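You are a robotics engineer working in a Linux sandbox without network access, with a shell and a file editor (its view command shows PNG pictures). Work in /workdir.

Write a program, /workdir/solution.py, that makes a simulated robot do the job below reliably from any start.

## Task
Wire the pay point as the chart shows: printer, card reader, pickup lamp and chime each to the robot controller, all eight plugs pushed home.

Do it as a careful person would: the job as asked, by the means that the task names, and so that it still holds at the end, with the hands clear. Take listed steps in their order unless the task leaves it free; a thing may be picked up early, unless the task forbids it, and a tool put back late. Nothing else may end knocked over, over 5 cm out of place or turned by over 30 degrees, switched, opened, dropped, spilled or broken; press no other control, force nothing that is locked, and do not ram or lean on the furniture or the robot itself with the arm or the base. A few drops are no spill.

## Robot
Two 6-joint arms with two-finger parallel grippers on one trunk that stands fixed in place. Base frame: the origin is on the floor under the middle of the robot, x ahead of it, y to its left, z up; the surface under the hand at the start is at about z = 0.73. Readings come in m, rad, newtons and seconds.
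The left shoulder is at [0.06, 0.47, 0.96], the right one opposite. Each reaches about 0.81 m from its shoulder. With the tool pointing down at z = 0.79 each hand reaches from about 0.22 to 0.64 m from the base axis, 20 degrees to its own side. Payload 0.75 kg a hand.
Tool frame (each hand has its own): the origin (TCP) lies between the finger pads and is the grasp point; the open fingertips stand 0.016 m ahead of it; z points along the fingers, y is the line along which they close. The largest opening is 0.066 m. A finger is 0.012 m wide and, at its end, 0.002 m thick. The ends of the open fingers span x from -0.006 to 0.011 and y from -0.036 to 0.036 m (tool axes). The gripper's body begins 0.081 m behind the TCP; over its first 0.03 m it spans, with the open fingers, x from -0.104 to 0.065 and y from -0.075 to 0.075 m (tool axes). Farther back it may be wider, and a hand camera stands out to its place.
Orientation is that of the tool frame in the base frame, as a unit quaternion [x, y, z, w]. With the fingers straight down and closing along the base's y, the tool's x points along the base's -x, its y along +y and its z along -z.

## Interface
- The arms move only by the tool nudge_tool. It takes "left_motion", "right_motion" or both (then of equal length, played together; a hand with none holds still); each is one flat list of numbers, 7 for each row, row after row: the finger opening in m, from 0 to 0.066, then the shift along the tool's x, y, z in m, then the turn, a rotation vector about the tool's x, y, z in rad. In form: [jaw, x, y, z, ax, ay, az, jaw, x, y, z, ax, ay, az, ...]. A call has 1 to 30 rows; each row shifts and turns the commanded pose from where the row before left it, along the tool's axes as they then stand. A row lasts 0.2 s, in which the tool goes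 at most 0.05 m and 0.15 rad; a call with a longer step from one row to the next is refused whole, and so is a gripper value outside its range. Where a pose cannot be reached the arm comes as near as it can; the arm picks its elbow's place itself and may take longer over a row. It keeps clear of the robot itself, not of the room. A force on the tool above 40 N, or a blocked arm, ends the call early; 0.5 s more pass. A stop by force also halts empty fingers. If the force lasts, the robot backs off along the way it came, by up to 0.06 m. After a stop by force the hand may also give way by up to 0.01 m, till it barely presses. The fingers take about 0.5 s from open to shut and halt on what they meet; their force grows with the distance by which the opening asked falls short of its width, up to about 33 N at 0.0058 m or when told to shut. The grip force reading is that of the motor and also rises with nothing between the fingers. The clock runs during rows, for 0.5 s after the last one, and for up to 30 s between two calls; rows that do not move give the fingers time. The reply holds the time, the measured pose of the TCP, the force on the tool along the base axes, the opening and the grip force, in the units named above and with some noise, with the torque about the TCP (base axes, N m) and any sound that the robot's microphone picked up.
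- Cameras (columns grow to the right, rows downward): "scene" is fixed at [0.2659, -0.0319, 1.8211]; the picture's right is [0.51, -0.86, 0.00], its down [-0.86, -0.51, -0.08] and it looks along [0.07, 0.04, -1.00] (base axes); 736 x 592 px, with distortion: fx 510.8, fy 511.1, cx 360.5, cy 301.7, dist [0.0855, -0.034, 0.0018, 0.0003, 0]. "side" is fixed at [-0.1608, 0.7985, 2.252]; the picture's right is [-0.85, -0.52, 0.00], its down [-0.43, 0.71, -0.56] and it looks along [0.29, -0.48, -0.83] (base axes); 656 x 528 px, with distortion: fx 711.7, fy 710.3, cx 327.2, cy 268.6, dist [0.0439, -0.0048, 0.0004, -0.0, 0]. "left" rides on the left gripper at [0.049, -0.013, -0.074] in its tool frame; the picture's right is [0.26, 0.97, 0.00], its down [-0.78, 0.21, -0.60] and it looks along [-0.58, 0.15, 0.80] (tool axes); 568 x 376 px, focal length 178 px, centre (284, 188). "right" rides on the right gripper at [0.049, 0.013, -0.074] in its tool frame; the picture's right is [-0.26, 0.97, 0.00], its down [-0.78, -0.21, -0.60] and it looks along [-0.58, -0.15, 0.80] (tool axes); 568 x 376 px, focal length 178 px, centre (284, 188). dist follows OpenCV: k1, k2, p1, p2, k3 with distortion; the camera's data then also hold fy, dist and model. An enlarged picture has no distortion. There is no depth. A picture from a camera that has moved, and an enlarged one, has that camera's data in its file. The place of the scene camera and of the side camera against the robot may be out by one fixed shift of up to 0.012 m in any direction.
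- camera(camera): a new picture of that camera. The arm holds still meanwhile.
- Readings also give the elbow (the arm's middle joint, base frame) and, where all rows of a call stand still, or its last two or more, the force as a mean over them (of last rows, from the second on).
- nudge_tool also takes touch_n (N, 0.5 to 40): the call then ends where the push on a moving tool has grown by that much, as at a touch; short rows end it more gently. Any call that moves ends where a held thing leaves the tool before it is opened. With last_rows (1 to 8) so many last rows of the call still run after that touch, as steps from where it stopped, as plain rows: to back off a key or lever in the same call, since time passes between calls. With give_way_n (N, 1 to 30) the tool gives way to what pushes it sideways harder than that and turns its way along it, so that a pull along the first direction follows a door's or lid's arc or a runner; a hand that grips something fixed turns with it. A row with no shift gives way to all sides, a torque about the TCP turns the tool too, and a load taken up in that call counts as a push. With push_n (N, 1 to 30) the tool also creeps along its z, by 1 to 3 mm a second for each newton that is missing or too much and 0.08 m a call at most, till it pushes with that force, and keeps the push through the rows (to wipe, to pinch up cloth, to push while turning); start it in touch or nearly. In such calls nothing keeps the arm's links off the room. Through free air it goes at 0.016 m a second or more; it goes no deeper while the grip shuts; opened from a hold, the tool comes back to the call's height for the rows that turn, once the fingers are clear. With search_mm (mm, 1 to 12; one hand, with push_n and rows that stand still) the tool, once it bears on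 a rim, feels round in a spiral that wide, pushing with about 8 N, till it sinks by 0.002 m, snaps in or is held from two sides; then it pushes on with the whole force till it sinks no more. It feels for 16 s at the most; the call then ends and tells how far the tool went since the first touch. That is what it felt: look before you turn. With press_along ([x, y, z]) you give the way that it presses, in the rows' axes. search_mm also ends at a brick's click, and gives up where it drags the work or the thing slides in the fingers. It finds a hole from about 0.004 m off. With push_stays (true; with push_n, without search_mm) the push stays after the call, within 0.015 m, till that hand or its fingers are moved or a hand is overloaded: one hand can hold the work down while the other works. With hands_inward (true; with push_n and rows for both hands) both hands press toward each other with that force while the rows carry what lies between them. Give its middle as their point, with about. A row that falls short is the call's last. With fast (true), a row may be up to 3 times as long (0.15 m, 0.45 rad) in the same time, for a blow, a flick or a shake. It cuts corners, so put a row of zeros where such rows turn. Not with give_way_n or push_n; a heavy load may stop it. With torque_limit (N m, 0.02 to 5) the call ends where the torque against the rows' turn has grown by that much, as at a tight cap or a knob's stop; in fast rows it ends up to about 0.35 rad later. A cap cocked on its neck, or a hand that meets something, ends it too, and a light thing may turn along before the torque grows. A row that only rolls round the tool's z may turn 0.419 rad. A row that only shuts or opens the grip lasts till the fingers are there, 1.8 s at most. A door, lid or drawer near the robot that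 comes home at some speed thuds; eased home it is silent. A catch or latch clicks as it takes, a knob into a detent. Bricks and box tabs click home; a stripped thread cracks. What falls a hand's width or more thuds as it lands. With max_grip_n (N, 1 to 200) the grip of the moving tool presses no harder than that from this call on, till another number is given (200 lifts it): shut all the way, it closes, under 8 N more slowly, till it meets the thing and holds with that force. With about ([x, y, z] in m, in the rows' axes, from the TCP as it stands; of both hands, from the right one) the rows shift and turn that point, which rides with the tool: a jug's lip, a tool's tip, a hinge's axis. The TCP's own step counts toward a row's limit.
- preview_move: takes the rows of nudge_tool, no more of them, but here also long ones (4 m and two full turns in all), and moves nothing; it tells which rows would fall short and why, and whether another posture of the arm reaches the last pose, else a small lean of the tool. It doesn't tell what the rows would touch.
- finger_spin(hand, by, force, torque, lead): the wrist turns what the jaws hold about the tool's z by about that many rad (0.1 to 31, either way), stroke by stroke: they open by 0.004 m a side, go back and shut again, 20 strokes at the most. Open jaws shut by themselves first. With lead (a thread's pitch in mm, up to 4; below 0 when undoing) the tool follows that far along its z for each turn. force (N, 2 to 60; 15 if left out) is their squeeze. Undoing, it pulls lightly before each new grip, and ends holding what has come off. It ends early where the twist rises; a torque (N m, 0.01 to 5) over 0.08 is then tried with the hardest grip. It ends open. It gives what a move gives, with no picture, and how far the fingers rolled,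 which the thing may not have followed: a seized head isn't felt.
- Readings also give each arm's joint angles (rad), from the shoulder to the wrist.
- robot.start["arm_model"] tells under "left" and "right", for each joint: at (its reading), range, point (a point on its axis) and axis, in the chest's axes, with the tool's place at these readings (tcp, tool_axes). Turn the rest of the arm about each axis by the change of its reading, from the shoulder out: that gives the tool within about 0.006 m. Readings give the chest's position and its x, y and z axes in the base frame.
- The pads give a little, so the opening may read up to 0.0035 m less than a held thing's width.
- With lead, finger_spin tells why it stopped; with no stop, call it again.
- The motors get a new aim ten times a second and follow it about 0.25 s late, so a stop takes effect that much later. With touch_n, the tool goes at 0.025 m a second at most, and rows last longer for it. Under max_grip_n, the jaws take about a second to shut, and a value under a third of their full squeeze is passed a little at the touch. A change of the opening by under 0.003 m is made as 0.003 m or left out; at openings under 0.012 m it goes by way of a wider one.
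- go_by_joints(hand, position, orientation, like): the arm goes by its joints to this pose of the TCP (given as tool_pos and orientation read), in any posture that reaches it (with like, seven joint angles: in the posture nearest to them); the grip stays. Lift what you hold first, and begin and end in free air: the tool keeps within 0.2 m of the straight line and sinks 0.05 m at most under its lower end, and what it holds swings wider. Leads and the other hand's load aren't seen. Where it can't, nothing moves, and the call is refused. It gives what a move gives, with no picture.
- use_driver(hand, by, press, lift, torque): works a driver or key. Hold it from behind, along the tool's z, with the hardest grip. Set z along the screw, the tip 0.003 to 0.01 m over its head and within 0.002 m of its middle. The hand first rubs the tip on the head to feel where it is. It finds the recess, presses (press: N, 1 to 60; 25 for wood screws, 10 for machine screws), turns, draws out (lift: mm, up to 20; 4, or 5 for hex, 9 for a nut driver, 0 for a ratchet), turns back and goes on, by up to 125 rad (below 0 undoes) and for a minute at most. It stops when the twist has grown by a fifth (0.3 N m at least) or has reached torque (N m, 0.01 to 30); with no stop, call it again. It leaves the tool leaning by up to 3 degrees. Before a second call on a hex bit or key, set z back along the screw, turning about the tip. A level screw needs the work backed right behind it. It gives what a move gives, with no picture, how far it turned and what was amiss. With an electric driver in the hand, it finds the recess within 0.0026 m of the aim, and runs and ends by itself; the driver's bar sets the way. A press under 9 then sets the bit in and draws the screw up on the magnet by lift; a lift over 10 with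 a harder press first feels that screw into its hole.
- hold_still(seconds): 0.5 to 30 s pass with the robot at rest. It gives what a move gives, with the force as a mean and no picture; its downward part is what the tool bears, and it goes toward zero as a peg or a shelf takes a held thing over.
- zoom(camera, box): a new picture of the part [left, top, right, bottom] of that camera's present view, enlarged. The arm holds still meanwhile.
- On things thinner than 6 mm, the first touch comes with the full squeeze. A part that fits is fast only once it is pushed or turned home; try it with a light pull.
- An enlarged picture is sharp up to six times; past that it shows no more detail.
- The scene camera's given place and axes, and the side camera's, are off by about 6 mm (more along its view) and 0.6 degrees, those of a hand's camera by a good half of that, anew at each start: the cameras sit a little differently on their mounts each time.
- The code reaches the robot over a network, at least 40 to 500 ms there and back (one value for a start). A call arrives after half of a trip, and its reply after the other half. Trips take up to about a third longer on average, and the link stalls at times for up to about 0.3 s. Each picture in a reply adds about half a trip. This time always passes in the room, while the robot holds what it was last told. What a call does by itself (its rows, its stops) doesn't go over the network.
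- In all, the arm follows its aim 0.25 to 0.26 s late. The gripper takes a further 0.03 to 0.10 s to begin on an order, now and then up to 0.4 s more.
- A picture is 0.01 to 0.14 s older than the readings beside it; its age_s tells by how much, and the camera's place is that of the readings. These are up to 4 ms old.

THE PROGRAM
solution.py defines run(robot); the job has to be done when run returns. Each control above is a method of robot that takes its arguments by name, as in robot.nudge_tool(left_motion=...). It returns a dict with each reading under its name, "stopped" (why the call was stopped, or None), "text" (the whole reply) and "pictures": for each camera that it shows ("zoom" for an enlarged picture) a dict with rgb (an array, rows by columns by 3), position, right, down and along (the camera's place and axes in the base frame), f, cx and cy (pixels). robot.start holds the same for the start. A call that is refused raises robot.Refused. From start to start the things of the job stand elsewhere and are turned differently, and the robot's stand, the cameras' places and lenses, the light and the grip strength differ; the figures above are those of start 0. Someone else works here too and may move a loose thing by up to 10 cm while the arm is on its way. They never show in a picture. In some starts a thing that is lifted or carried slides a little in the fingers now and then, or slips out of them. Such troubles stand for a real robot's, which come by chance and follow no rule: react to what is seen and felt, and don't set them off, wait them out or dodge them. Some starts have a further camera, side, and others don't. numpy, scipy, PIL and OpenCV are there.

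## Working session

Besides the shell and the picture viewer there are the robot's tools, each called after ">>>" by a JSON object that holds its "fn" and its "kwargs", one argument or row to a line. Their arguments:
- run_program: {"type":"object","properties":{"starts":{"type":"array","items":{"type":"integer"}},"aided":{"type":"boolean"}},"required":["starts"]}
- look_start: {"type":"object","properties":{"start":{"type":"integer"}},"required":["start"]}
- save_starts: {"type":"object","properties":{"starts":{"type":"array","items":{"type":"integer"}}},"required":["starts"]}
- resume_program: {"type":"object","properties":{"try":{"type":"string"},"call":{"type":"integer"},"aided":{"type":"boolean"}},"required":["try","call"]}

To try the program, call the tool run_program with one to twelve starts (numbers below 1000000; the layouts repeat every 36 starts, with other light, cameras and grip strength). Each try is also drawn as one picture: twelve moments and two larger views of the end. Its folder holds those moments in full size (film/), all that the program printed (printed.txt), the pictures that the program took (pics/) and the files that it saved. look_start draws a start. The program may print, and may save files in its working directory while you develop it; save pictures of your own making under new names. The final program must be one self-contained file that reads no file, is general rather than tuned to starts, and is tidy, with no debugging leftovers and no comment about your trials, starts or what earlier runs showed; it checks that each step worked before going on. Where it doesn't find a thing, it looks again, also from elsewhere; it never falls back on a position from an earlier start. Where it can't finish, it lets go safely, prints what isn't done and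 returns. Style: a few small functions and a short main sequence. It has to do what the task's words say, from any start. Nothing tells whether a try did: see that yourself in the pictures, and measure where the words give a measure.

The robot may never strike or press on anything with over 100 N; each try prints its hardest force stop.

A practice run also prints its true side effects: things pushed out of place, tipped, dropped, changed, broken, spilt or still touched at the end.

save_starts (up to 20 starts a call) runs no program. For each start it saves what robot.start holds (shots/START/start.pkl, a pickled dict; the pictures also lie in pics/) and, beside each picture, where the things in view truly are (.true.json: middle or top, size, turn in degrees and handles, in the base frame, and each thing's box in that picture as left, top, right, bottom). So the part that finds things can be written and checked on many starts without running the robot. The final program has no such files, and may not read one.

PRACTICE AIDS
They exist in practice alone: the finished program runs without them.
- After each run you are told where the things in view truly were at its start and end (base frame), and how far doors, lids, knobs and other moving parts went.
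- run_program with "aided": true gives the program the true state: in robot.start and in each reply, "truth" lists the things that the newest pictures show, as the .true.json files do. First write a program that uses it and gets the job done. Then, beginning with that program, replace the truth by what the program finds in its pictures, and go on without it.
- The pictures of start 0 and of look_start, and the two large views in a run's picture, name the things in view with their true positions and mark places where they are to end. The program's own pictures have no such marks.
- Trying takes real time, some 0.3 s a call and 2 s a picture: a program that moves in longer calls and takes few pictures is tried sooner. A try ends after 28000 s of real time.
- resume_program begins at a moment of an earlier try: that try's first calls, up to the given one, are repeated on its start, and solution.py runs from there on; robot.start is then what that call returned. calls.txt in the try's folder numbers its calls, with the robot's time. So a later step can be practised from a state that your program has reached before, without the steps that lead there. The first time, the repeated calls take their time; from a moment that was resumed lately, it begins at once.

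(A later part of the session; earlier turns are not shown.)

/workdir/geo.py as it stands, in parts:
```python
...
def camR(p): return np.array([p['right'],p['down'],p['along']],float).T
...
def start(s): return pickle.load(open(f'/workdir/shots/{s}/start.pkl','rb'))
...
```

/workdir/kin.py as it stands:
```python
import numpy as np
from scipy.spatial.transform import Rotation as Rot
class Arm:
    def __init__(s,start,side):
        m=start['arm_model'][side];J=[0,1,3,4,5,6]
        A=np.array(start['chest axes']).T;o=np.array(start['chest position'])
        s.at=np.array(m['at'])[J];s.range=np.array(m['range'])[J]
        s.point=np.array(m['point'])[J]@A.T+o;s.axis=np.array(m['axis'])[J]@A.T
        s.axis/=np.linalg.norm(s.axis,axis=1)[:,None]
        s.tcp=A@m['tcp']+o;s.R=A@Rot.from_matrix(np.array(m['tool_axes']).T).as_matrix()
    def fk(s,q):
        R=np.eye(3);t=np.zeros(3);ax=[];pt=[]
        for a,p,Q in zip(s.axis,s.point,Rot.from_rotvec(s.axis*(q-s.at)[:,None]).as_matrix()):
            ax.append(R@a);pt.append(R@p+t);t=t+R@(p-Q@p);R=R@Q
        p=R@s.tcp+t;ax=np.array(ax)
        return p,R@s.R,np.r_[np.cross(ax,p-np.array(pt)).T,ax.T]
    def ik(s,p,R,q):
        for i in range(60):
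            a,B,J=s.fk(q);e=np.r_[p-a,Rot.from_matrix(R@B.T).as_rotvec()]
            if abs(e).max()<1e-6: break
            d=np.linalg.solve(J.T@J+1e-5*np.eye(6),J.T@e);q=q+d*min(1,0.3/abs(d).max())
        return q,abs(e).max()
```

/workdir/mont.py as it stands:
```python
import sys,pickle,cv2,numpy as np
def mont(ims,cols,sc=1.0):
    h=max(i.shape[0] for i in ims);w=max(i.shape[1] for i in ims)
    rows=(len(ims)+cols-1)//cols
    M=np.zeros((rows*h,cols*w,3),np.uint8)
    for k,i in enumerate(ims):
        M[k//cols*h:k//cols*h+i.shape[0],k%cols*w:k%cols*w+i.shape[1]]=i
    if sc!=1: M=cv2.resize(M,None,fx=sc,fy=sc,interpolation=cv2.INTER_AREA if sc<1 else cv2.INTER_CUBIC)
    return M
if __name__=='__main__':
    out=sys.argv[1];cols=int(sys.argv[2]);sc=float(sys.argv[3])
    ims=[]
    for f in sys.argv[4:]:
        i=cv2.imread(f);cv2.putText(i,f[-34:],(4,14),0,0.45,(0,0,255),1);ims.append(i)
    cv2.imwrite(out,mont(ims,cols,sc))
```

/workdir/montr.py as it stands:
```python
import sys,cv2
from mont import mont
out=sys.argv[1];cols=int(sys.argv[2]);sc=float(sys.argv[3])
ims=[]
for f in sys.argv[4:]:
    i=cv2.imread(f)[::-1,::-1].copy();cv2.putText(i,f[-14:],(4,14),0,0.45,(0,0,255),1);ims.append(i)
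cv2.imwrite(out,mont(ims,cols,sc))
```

```bash
cd /workdir; cat runs/005_start0/printed.txt | head -62; ls runs/005_start0/pics/*.png | wc -l; python3 montr.py v/a.png 4 0.85 $(ls runs/005_start0/pics/*.png | sed -n 5,16p);  python3 montr.py v/b.png 4 0.85 $(ls runs/005_start0/pics/*.png | sed -n 17,40p | awk 'NR%3==0') $(ls runs/005_start20/pics/*.png | sed -n 17,40p | awk 'NR%3==0')
```

```text
left go [ 0.83  0.17  1.94 -0.25  0.87  0.97] 7.195269223001627e-07 lag [1.1 3.8 2.8] [ -6.58 -15.78  13.89  -6.93  -9.7   -7.72]
right go [ 0.73  0.07  2.08 -0.24  0.82  0.87] 1.3820090643510564e-07 lag [-3.4  1.6  1.1] [  8.26 -12.75  13.91  -0.11 -12.27   3.61]
left go [ 0.75  0.37  2.22 -1.16  0.38  1.81] 7.71925112719174e-09 lag [-1.6  7.6 -6. ] [ -9.     9.36  15.28 -37.71  -1.62  27.55]
left go [ 0.55  0.34  2.18  0.07  0.27 -0.13] 6.2177422099907176e-09 lag [8.01 1.64 7.1 ] [-12.44 -12.22 -11.14 -14.83   5.47  -1.71]
left go [ 0.85  0.59  1.76 -0.77  0.57  1.46] 2.9456050099074815e-09 lag [ 1.3 -1.8 -0.6] [  3.66   7.81 -10.13  -9.9    7.16  11.58]
left go [ 0.7   0.56  1.75 -0.07  0.48  0.14] 1.8988973171651935e-09 lag [ 6.41 -0.96 10.8 ] [ -6.12 -18.07  -6.54  -3.94   0.97  -9.16]
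left go [ 0.62 -0.09  2.19 -0.2   0.84  0.74] 1.8921266775606682e-09 lag [1.  4.1 1.8] [ -5.11  -4.86  -0.88 -13.22  10.92   7.51]
right go [ 0.83  0.68  1.58 -0.68  0.62  1.34] 2.0728119221047336e-10 lag [-2.2  5.4 -0.5] [  7.54   1.73  -0.7    0.74 -11.67   6.07]
right go [ 0.69  0.66  1.57 -0.05  0.57  0.12] 8.633659929936188e-08 lag [ 4.81  1.86 12.8 ] [ -5.59 -22.78  -2.02  12.32  -1.14 -12.69]
right go [ 0.75  0.3   2.36 -1.34  0.36  2.  ] 5.059166419130179e-09 lag [-4.4  1.2  1.8] [  9.73 -12.84  15.88 -23.08  -4.21  31.73]
right go [ 0.53  0.27  2.32  0.13  0.21 -0.2 ] 3.026552508611502e-09 lag [ 3.91 -1.14  4.5 ] [-10.06 -11.77   0.29  18.22  -4.07 -22.15]
right go [ 0.87  0.6   1.62 -0.79  0.66  1.44] 4.7405535390843545e-07 lag [-1.6  5.1 -0.9] [ 9.06  7.44 -9.73 -0.5   2.18  6.12]
step 1 1 [ 1.6  0.7 -0.6] lag [-3.2  5.4 -0.3] [10.21  3.34 -6.54  7.83  1.56 -1.22]
step 1 1 [ 0.4  1.4 -0.8] lag [-3.6  5.   0.5] [10.29  0.28 -4.02  8.29  1.99 -1.76]
step 1 1 [0.  0.7 0.7] lag [-3.6  5.3 -0.2] [10.69  2.3  -4.97  7.24  1.47 -0.12]
step 1 1 [ 0.2  0.6 -0.4] lag [-3.8  5.7  0.2] [11.4   1.75 -5.58  8.29  2.1  -2.78]
step 1 1 [ 0.1  1.1 -0.2] lag [-3.9  5.6  0.4] [11.4   1.01 -4.98  8.39  2.21 -2.91]
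step 1 1 [-0.4  1.5  0.9] lag [-3.5  5.1 -0.5] [10.02  2.48 -4.07  6.4  -0.25 -1.42]
step 1 1 [-0.2  1.3 -0.1] lag [-3.3  4.8 -0.4] [ 9.25  2.04 -3.64  6.48 -0.68 -2.1 ]
step 1 -1 [0.  0.2 0. ] lag [-3.3  3.6 -0.4] [ 7.6  -0.43  1.09  4.69 -3.22 -1.07]
step 1 -1 [0.  0.3 0. ] lag [-3.3  2.3 -0.4] [ 5.8  -3.1   6.2   2.76 -5.98  0.05]
step 1 -1 [-0.1  0.3 -0.1] lag [-3.2  1.  -0.3] [ 4.35 -5.    9.43  1.34 -5.85 -0.05]
step 1 -1 [-0.1 -0.1 -0.1] lag [-3.1  0.1 -0.2] [ 2.94 -6.86 12.58  0.35 -7.56  0.13]
step 1 -1 [-0.3  0.5 -0.9] lag [-2.8 -1.4  0.7] [ 1.38 -9.65 14.19  0.8  -3.93  3.1 ]
step 1 -1 [-0.9 -1.  -1.2] lag [-1.9 -1.4  1.9] [ -0.65 -11.26  12.27   4.58  -4.51  -2.49]
step 1 -1 [-0.3 -0.3 -0.5] lag [-1.6 -2.1  2.4] [ -1.29 -13.03  14.78  -0.14  -5.1    2.93]
step 1 -1 [-1.4 -1.7 -2.3] lag [-0.2 -1.4  4.7] [ -2.35 -15.09  10.9   -0.23  -4.62   4.55]
step 1 -1 [-0.3 -0.4 -0.5] lag [ 0.1 -2.   5.2] [ -3.7  -16.79  12.05   0.42  -5.     2.68]
step 2 1 [-0.2 -0.4 -0.4] lag [ 0.3 -1.6  6.6] [ -3.32 -19.07  11.46   0.22  -4.31   4.4 ]
step 2 1 [ 0.  -0.1  0.1] lag [ 0.3 -1.5  7.5] [ -2.81 -20.13   9.71   2.45  -0.75  -0.67]
step 2 1 [-0.3 -0.7 -0.1] lag [ 0.6 -0.8  8.6] [ -2.34 -21.54   8.97   0.83  -1.77  -1.27]
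step 2 1 [0.  0.  0.4] lag [ 0.6 -0.8  9.2] [ -3.04 -23.72  10.63   1.9   -4.27  -4.22]
step 2 1 [-0.4 -0.7 -0.3] lag [ 1.  -0.1 10.5] [ -2.58 -24.85   8.21   2.28  -3.06  -3.18]
step 2 1 [ 0.3 -0.3  1.4] lag [ 0.7  0.2 10.1] [ -1.65 -23.91   8.06   1.49  -3.1   -1.45]
step 2 1 [-0.1 -0.1  1.1] lag [ 0.8  0.3 10. ] [ -1.68 -23.29   7.29   1.64  -3.    -1.66]
step 2 -1 [ 0.  -0.1  0.2] lag [0.8 0.4 8.8] [ -1.54 -20.74   7.41  -0.75  -4.83   1.51]
step 2 -1 [0.2 0.3 0.3] lag [0.6 0.1 7.5] [ -1.61 -18.23   7.17  -0.16  -4.32   1.37]
step 2 -1 [0.2 0.2 0.3] lag [ 0.4 -0.1  6.2] [ -0.86 -15.39   7.19  -3.35  -3.44   7.07]
step 2 -1 [0.5 0.4 0.4] lag [-0.1 -0.5  4.8] [ -1.26 -13.26   6.89   1.68  -2.47   2.98]
step 2 -1 [0.1 0.3 0.2] lag [-0.2 -0.8  3.6] [ -1.51 -11.65   8.84  -1.52  -5.12   6.85]
step 2 -1 [0.3 0.2 0.2] lag [-0.5 -1.   2.4] [-1.43 -8.68  6.37  3.45 -1.74  0.11]
step 2 -1 [0.1 0.1 0. ] lag [-0.6 -1.1  1.4] [-1.4  -7.06  7.46  0.96 -3.62  3.28]
step 2 -1 [ 0.4  0.4 -0.1] lag [-1.  -1.5  0.5] [-1.44 -5.85  7.72  3.28 -2.47  1.47]
step 2 -1 [ 0.1 -0.1 -0.1] lag [-1.1 -1.4 -0.4] [-1.3  -4.26  8.45  1.23 -4.61  2.31]
step 0 1 [0. 0. 0.] lag [-0.1 -1.4 -0.4] [-2.97 -2.56  5.19  2.87 -4.47 -1.04]
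step 0 1 [ 0.4 -0.5  0.1] lag [ 0.5 -0.9 -0.5] [-3.43 -0.57  1.79  4.35 -4.35 -5.12]
step 0 1 [ 0.6 -0.6 -0.1] lag [ 0.9 -0.3 -0.4] [-3.95  0.11  0.06  5.89 -6.39 -8.52]
step 0 1 [ 1.4 -0.2  0.5] lag [ 0.5 -0.1 -0.9] [-2.29  1.84 -1.17  4.76 -3.29 -4.75]
step 0 1 [0.2 0.1 0. ] lag [ 1.3 -0.2 -0.9] [-3.75  3.02 -3.43  5.95 -3.36 -7.36]
step 0 1 [ 1.  -0.4 -0.5] lag [ 1.3  0.2 -0.4] [ -3.88   1.83  -3.24   7.43  -5.21 -10.38]
step 0 1 [1.1 0.4 0.3] lag [ 1.2 -0.2 -0.7] [-3.57  2.47 -3.22  6.27 -2.99 -7.61]
step 0 -1 [ 0.2 -0.3 -0.6] lag [-0.   0.1 -0.1] [-1.18 -0.2  -0.58  6.   -1.61 -5.45]
step 0 -1 [0.2 0.2 0.2] lag [-1.2 -0.1 -0.3] [ 0.51 -2.28  4.25  3.25 -2.59 -0.7 ]
step 0 -1 [ 0.1  0.  -0.1] lag [-2.3 -0.1 -0.2] [ 2.32 -4.38  7.86  1.62 -2.62  2.73]
step 0 -1 [-0.2 -0.5 -0.4] lag [-3.1  0.4  0.2] [ 4.19 -5.79  8.89  1.87 -1.9   1.99]
step 0 -1 [-0.2 -0.1 -0.2] lag [-3.9  0.5  0.4] [ 5.66 -7.36 11.06  1.13 -1.49  4.04]
step 0 -1 [-1.1 -1.5 -1.3] lag [-3.8  2.   1.7] [ 7.07 -8.68  9.34  0.63 -3.26  3.57]
step 0 -1 [-0.3 -0.3 -0.4] lag [-4.5  2.3  2.1] [  8.5  -10.31  10.79   0.73  -2.92   2.68]
step 0 -1 [-0.2 -0.4 -0.7] lag [-5.3  2.7  2.8] [  9.87 -13.03  13.08   1.36  -3.73   3.71]
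step 0 -1 [-1.6 -0.9 -1.3] lag [-4.7  3.6  4.1] [ 10.17 -13.69   9.76   2.29  -2.92   2.07]
still [-4.4  3.6  4.2] [  9.83 -13.15   8.28   3.1   -1.87   2.65]
still [-4.2  3.5  4.2] [  9.36 -13.     8.01   3.27  -2.05   2.08]
40
```

View /workdir/v/a.png

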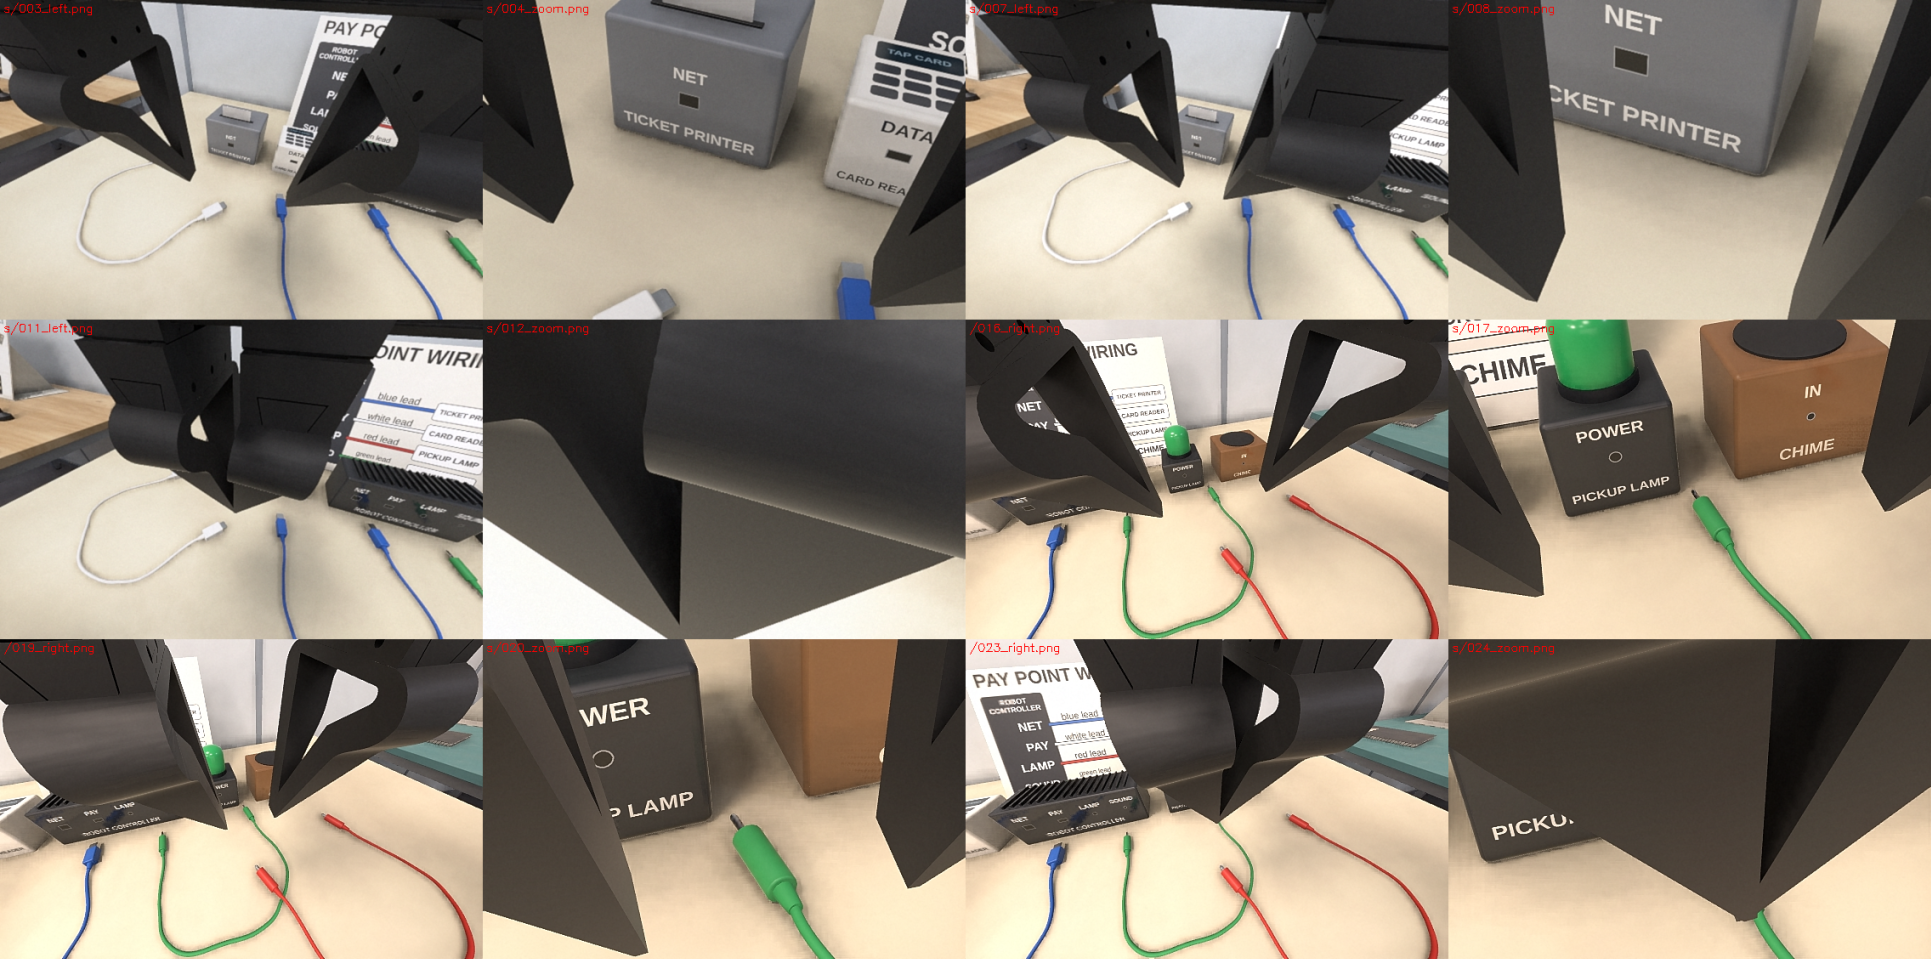

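View /workdir/v/b.png

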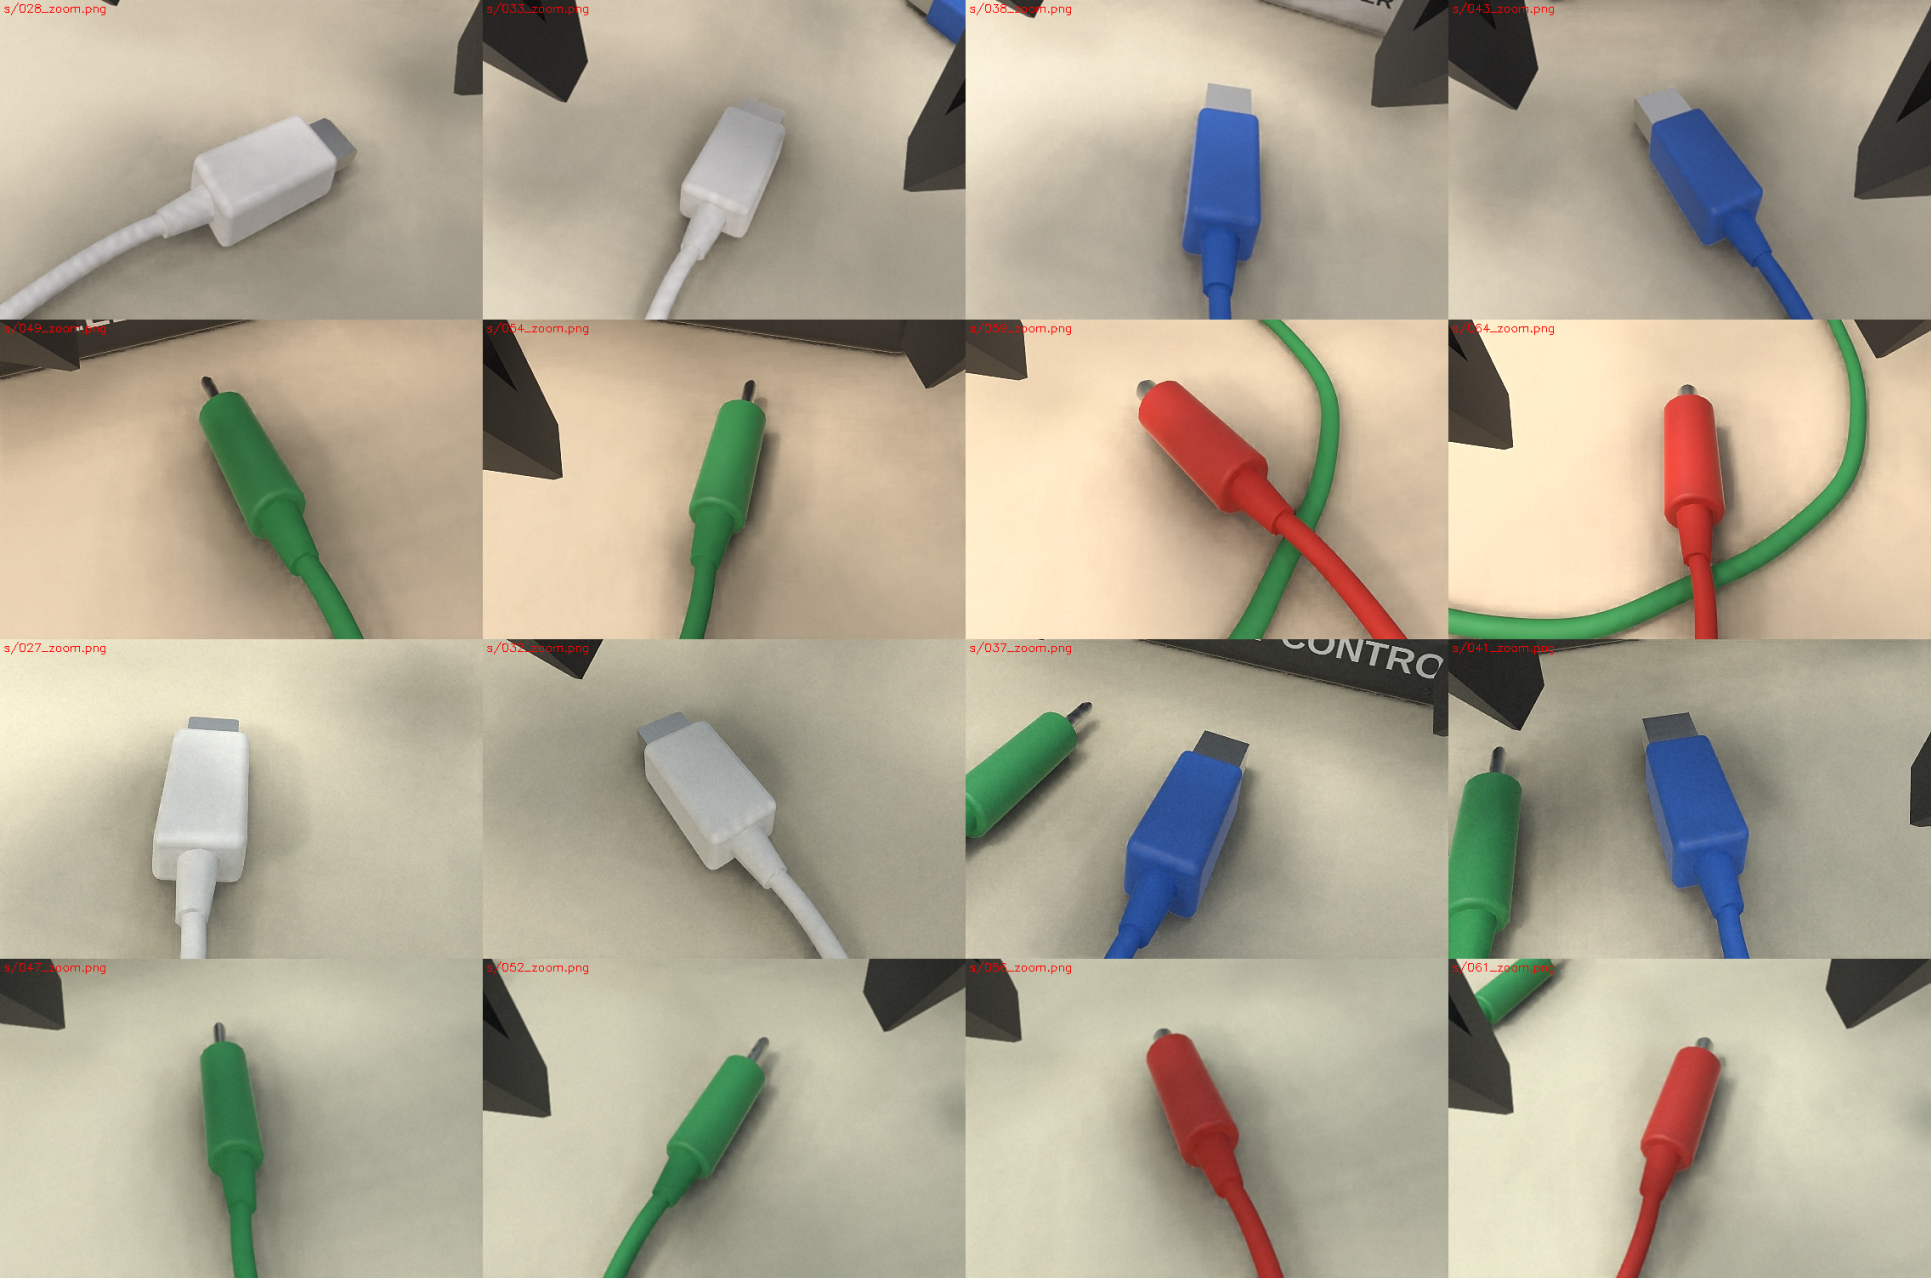

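```bash
cd /workdir; python3 - <<'E'
from kin import *
import pickle,cv2
from geo import *
from mont import mont
np.set_printoptions(precision=1,suppress=True,linewidth=200)
for s in (24,4,18):
    st=start(s);log=pickle.load(open(f'runs/004_start{s}/log.pkl','rb'))
    A=Arm(st,'left');E=[];T=[]
    for r in log:
        if 'cmd' not in r or r['cmd'][0]!='left': continue
        h,p,q=r['cmd'];qm=np.array(r[h+'_joint angles'])[[0,1,3,4,5,6]]
        qm,_=A.ik(np.array(r[h+'_tool_pos']),Rot.from_quat(r[h+'_orientation']).as_matrix(),qm)
        qc,e=A.ik(p,Rot.from_quat(q).as_matrix(),qm)
        J=A.fk(qm)[2];E.append(qc-qm);T.append(J.T@np.r_[r['left_ft_force'],r['left_torque']])
    E=np.array(E);T=np.array(T)
    print(s,[np.round(np.polyfit(E[:,j],T[:,j],1),2) for j in range(6)],[round(np.corrcoef(E[:,j],T[:,j])[0,1],2) for j in range(6)])
for h in('left','right'):
    ims=[]
    for s in range(0,12):
        i=start(s)['pictures'][h]['rgb'][130:230,190:380,::-1]
        ims.append(cv2.resize(i,None,fx=2.5,fy=2.5,interpolation=cv2.INTER_CUBIC))
    cv2.imwrite(f'v/{h}.png',mont(ims,4))
cv2.imwrite('v/a.png',np.vstack([cv2.imread('v/left.png'),cv2.imread('v/right.png')]))
st=start(0)
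for h in('left','right'):
    p=st['pictures'][h];R=Rot.from_quat(st[h+'_orientation']).as_matrix()
    np.set_printoptions(precision=4);print(R.T@(p['position']-st[h+'_tool_pos']),(R.T@camR(p)).T)
E
```

```text
24 [array([ 0.6, -0.2]), array([-15.5,   0.1]), array([-66.3,  -0.4]), array([4.4, 0.1]), array([-2.3,  0.1]), array([-0.6,  0. ])] [np.float64(0.01), np.float64(-0.44), np.float64(-0.86), np.float64(0.47), np.float64(-0.05), np.float64(-0.28)]
4 [array([-25.9,  -0.1]), array([-7.7,  0.2]), array([-56.4,  -0.1]), array([2.5, 0.1]), array([-23.9,   0.2]), array([-0.4,  0. ])] [np.float64(-0.29), np.float64(-0.16), np.float64(-0.64), np.float64(0.23), np.float64(-0.44), np.float64(-0.19)]
18 [array([16.7, -0.2]), array([-17.9,   0.1]), array([-60.6,  -0. ]), array([0.8, 0.1]), array([-3.7,  0.1]), array([-1.1,  0. ])] [np.float64(0.25), np.float64(-0.43), np.float64(-0.81), np.float64(0.1), np.float64(-0.08), np.float64(-0.28)]
[ 0.049  -0.0125 -0.0734] [[ 0.2559  0.9667  0.0001]
 [-0.7761  0.2055 -0.5962]
 [-0.5764  0.1526  0.8028]]
[ 0.0473  0.014  -0.0737] [[-0.2582  0.966  -0.0003]
 [-0.7749 -0.2072 -0.5971]
 [-0.577  -0.154   0.8022]]
```

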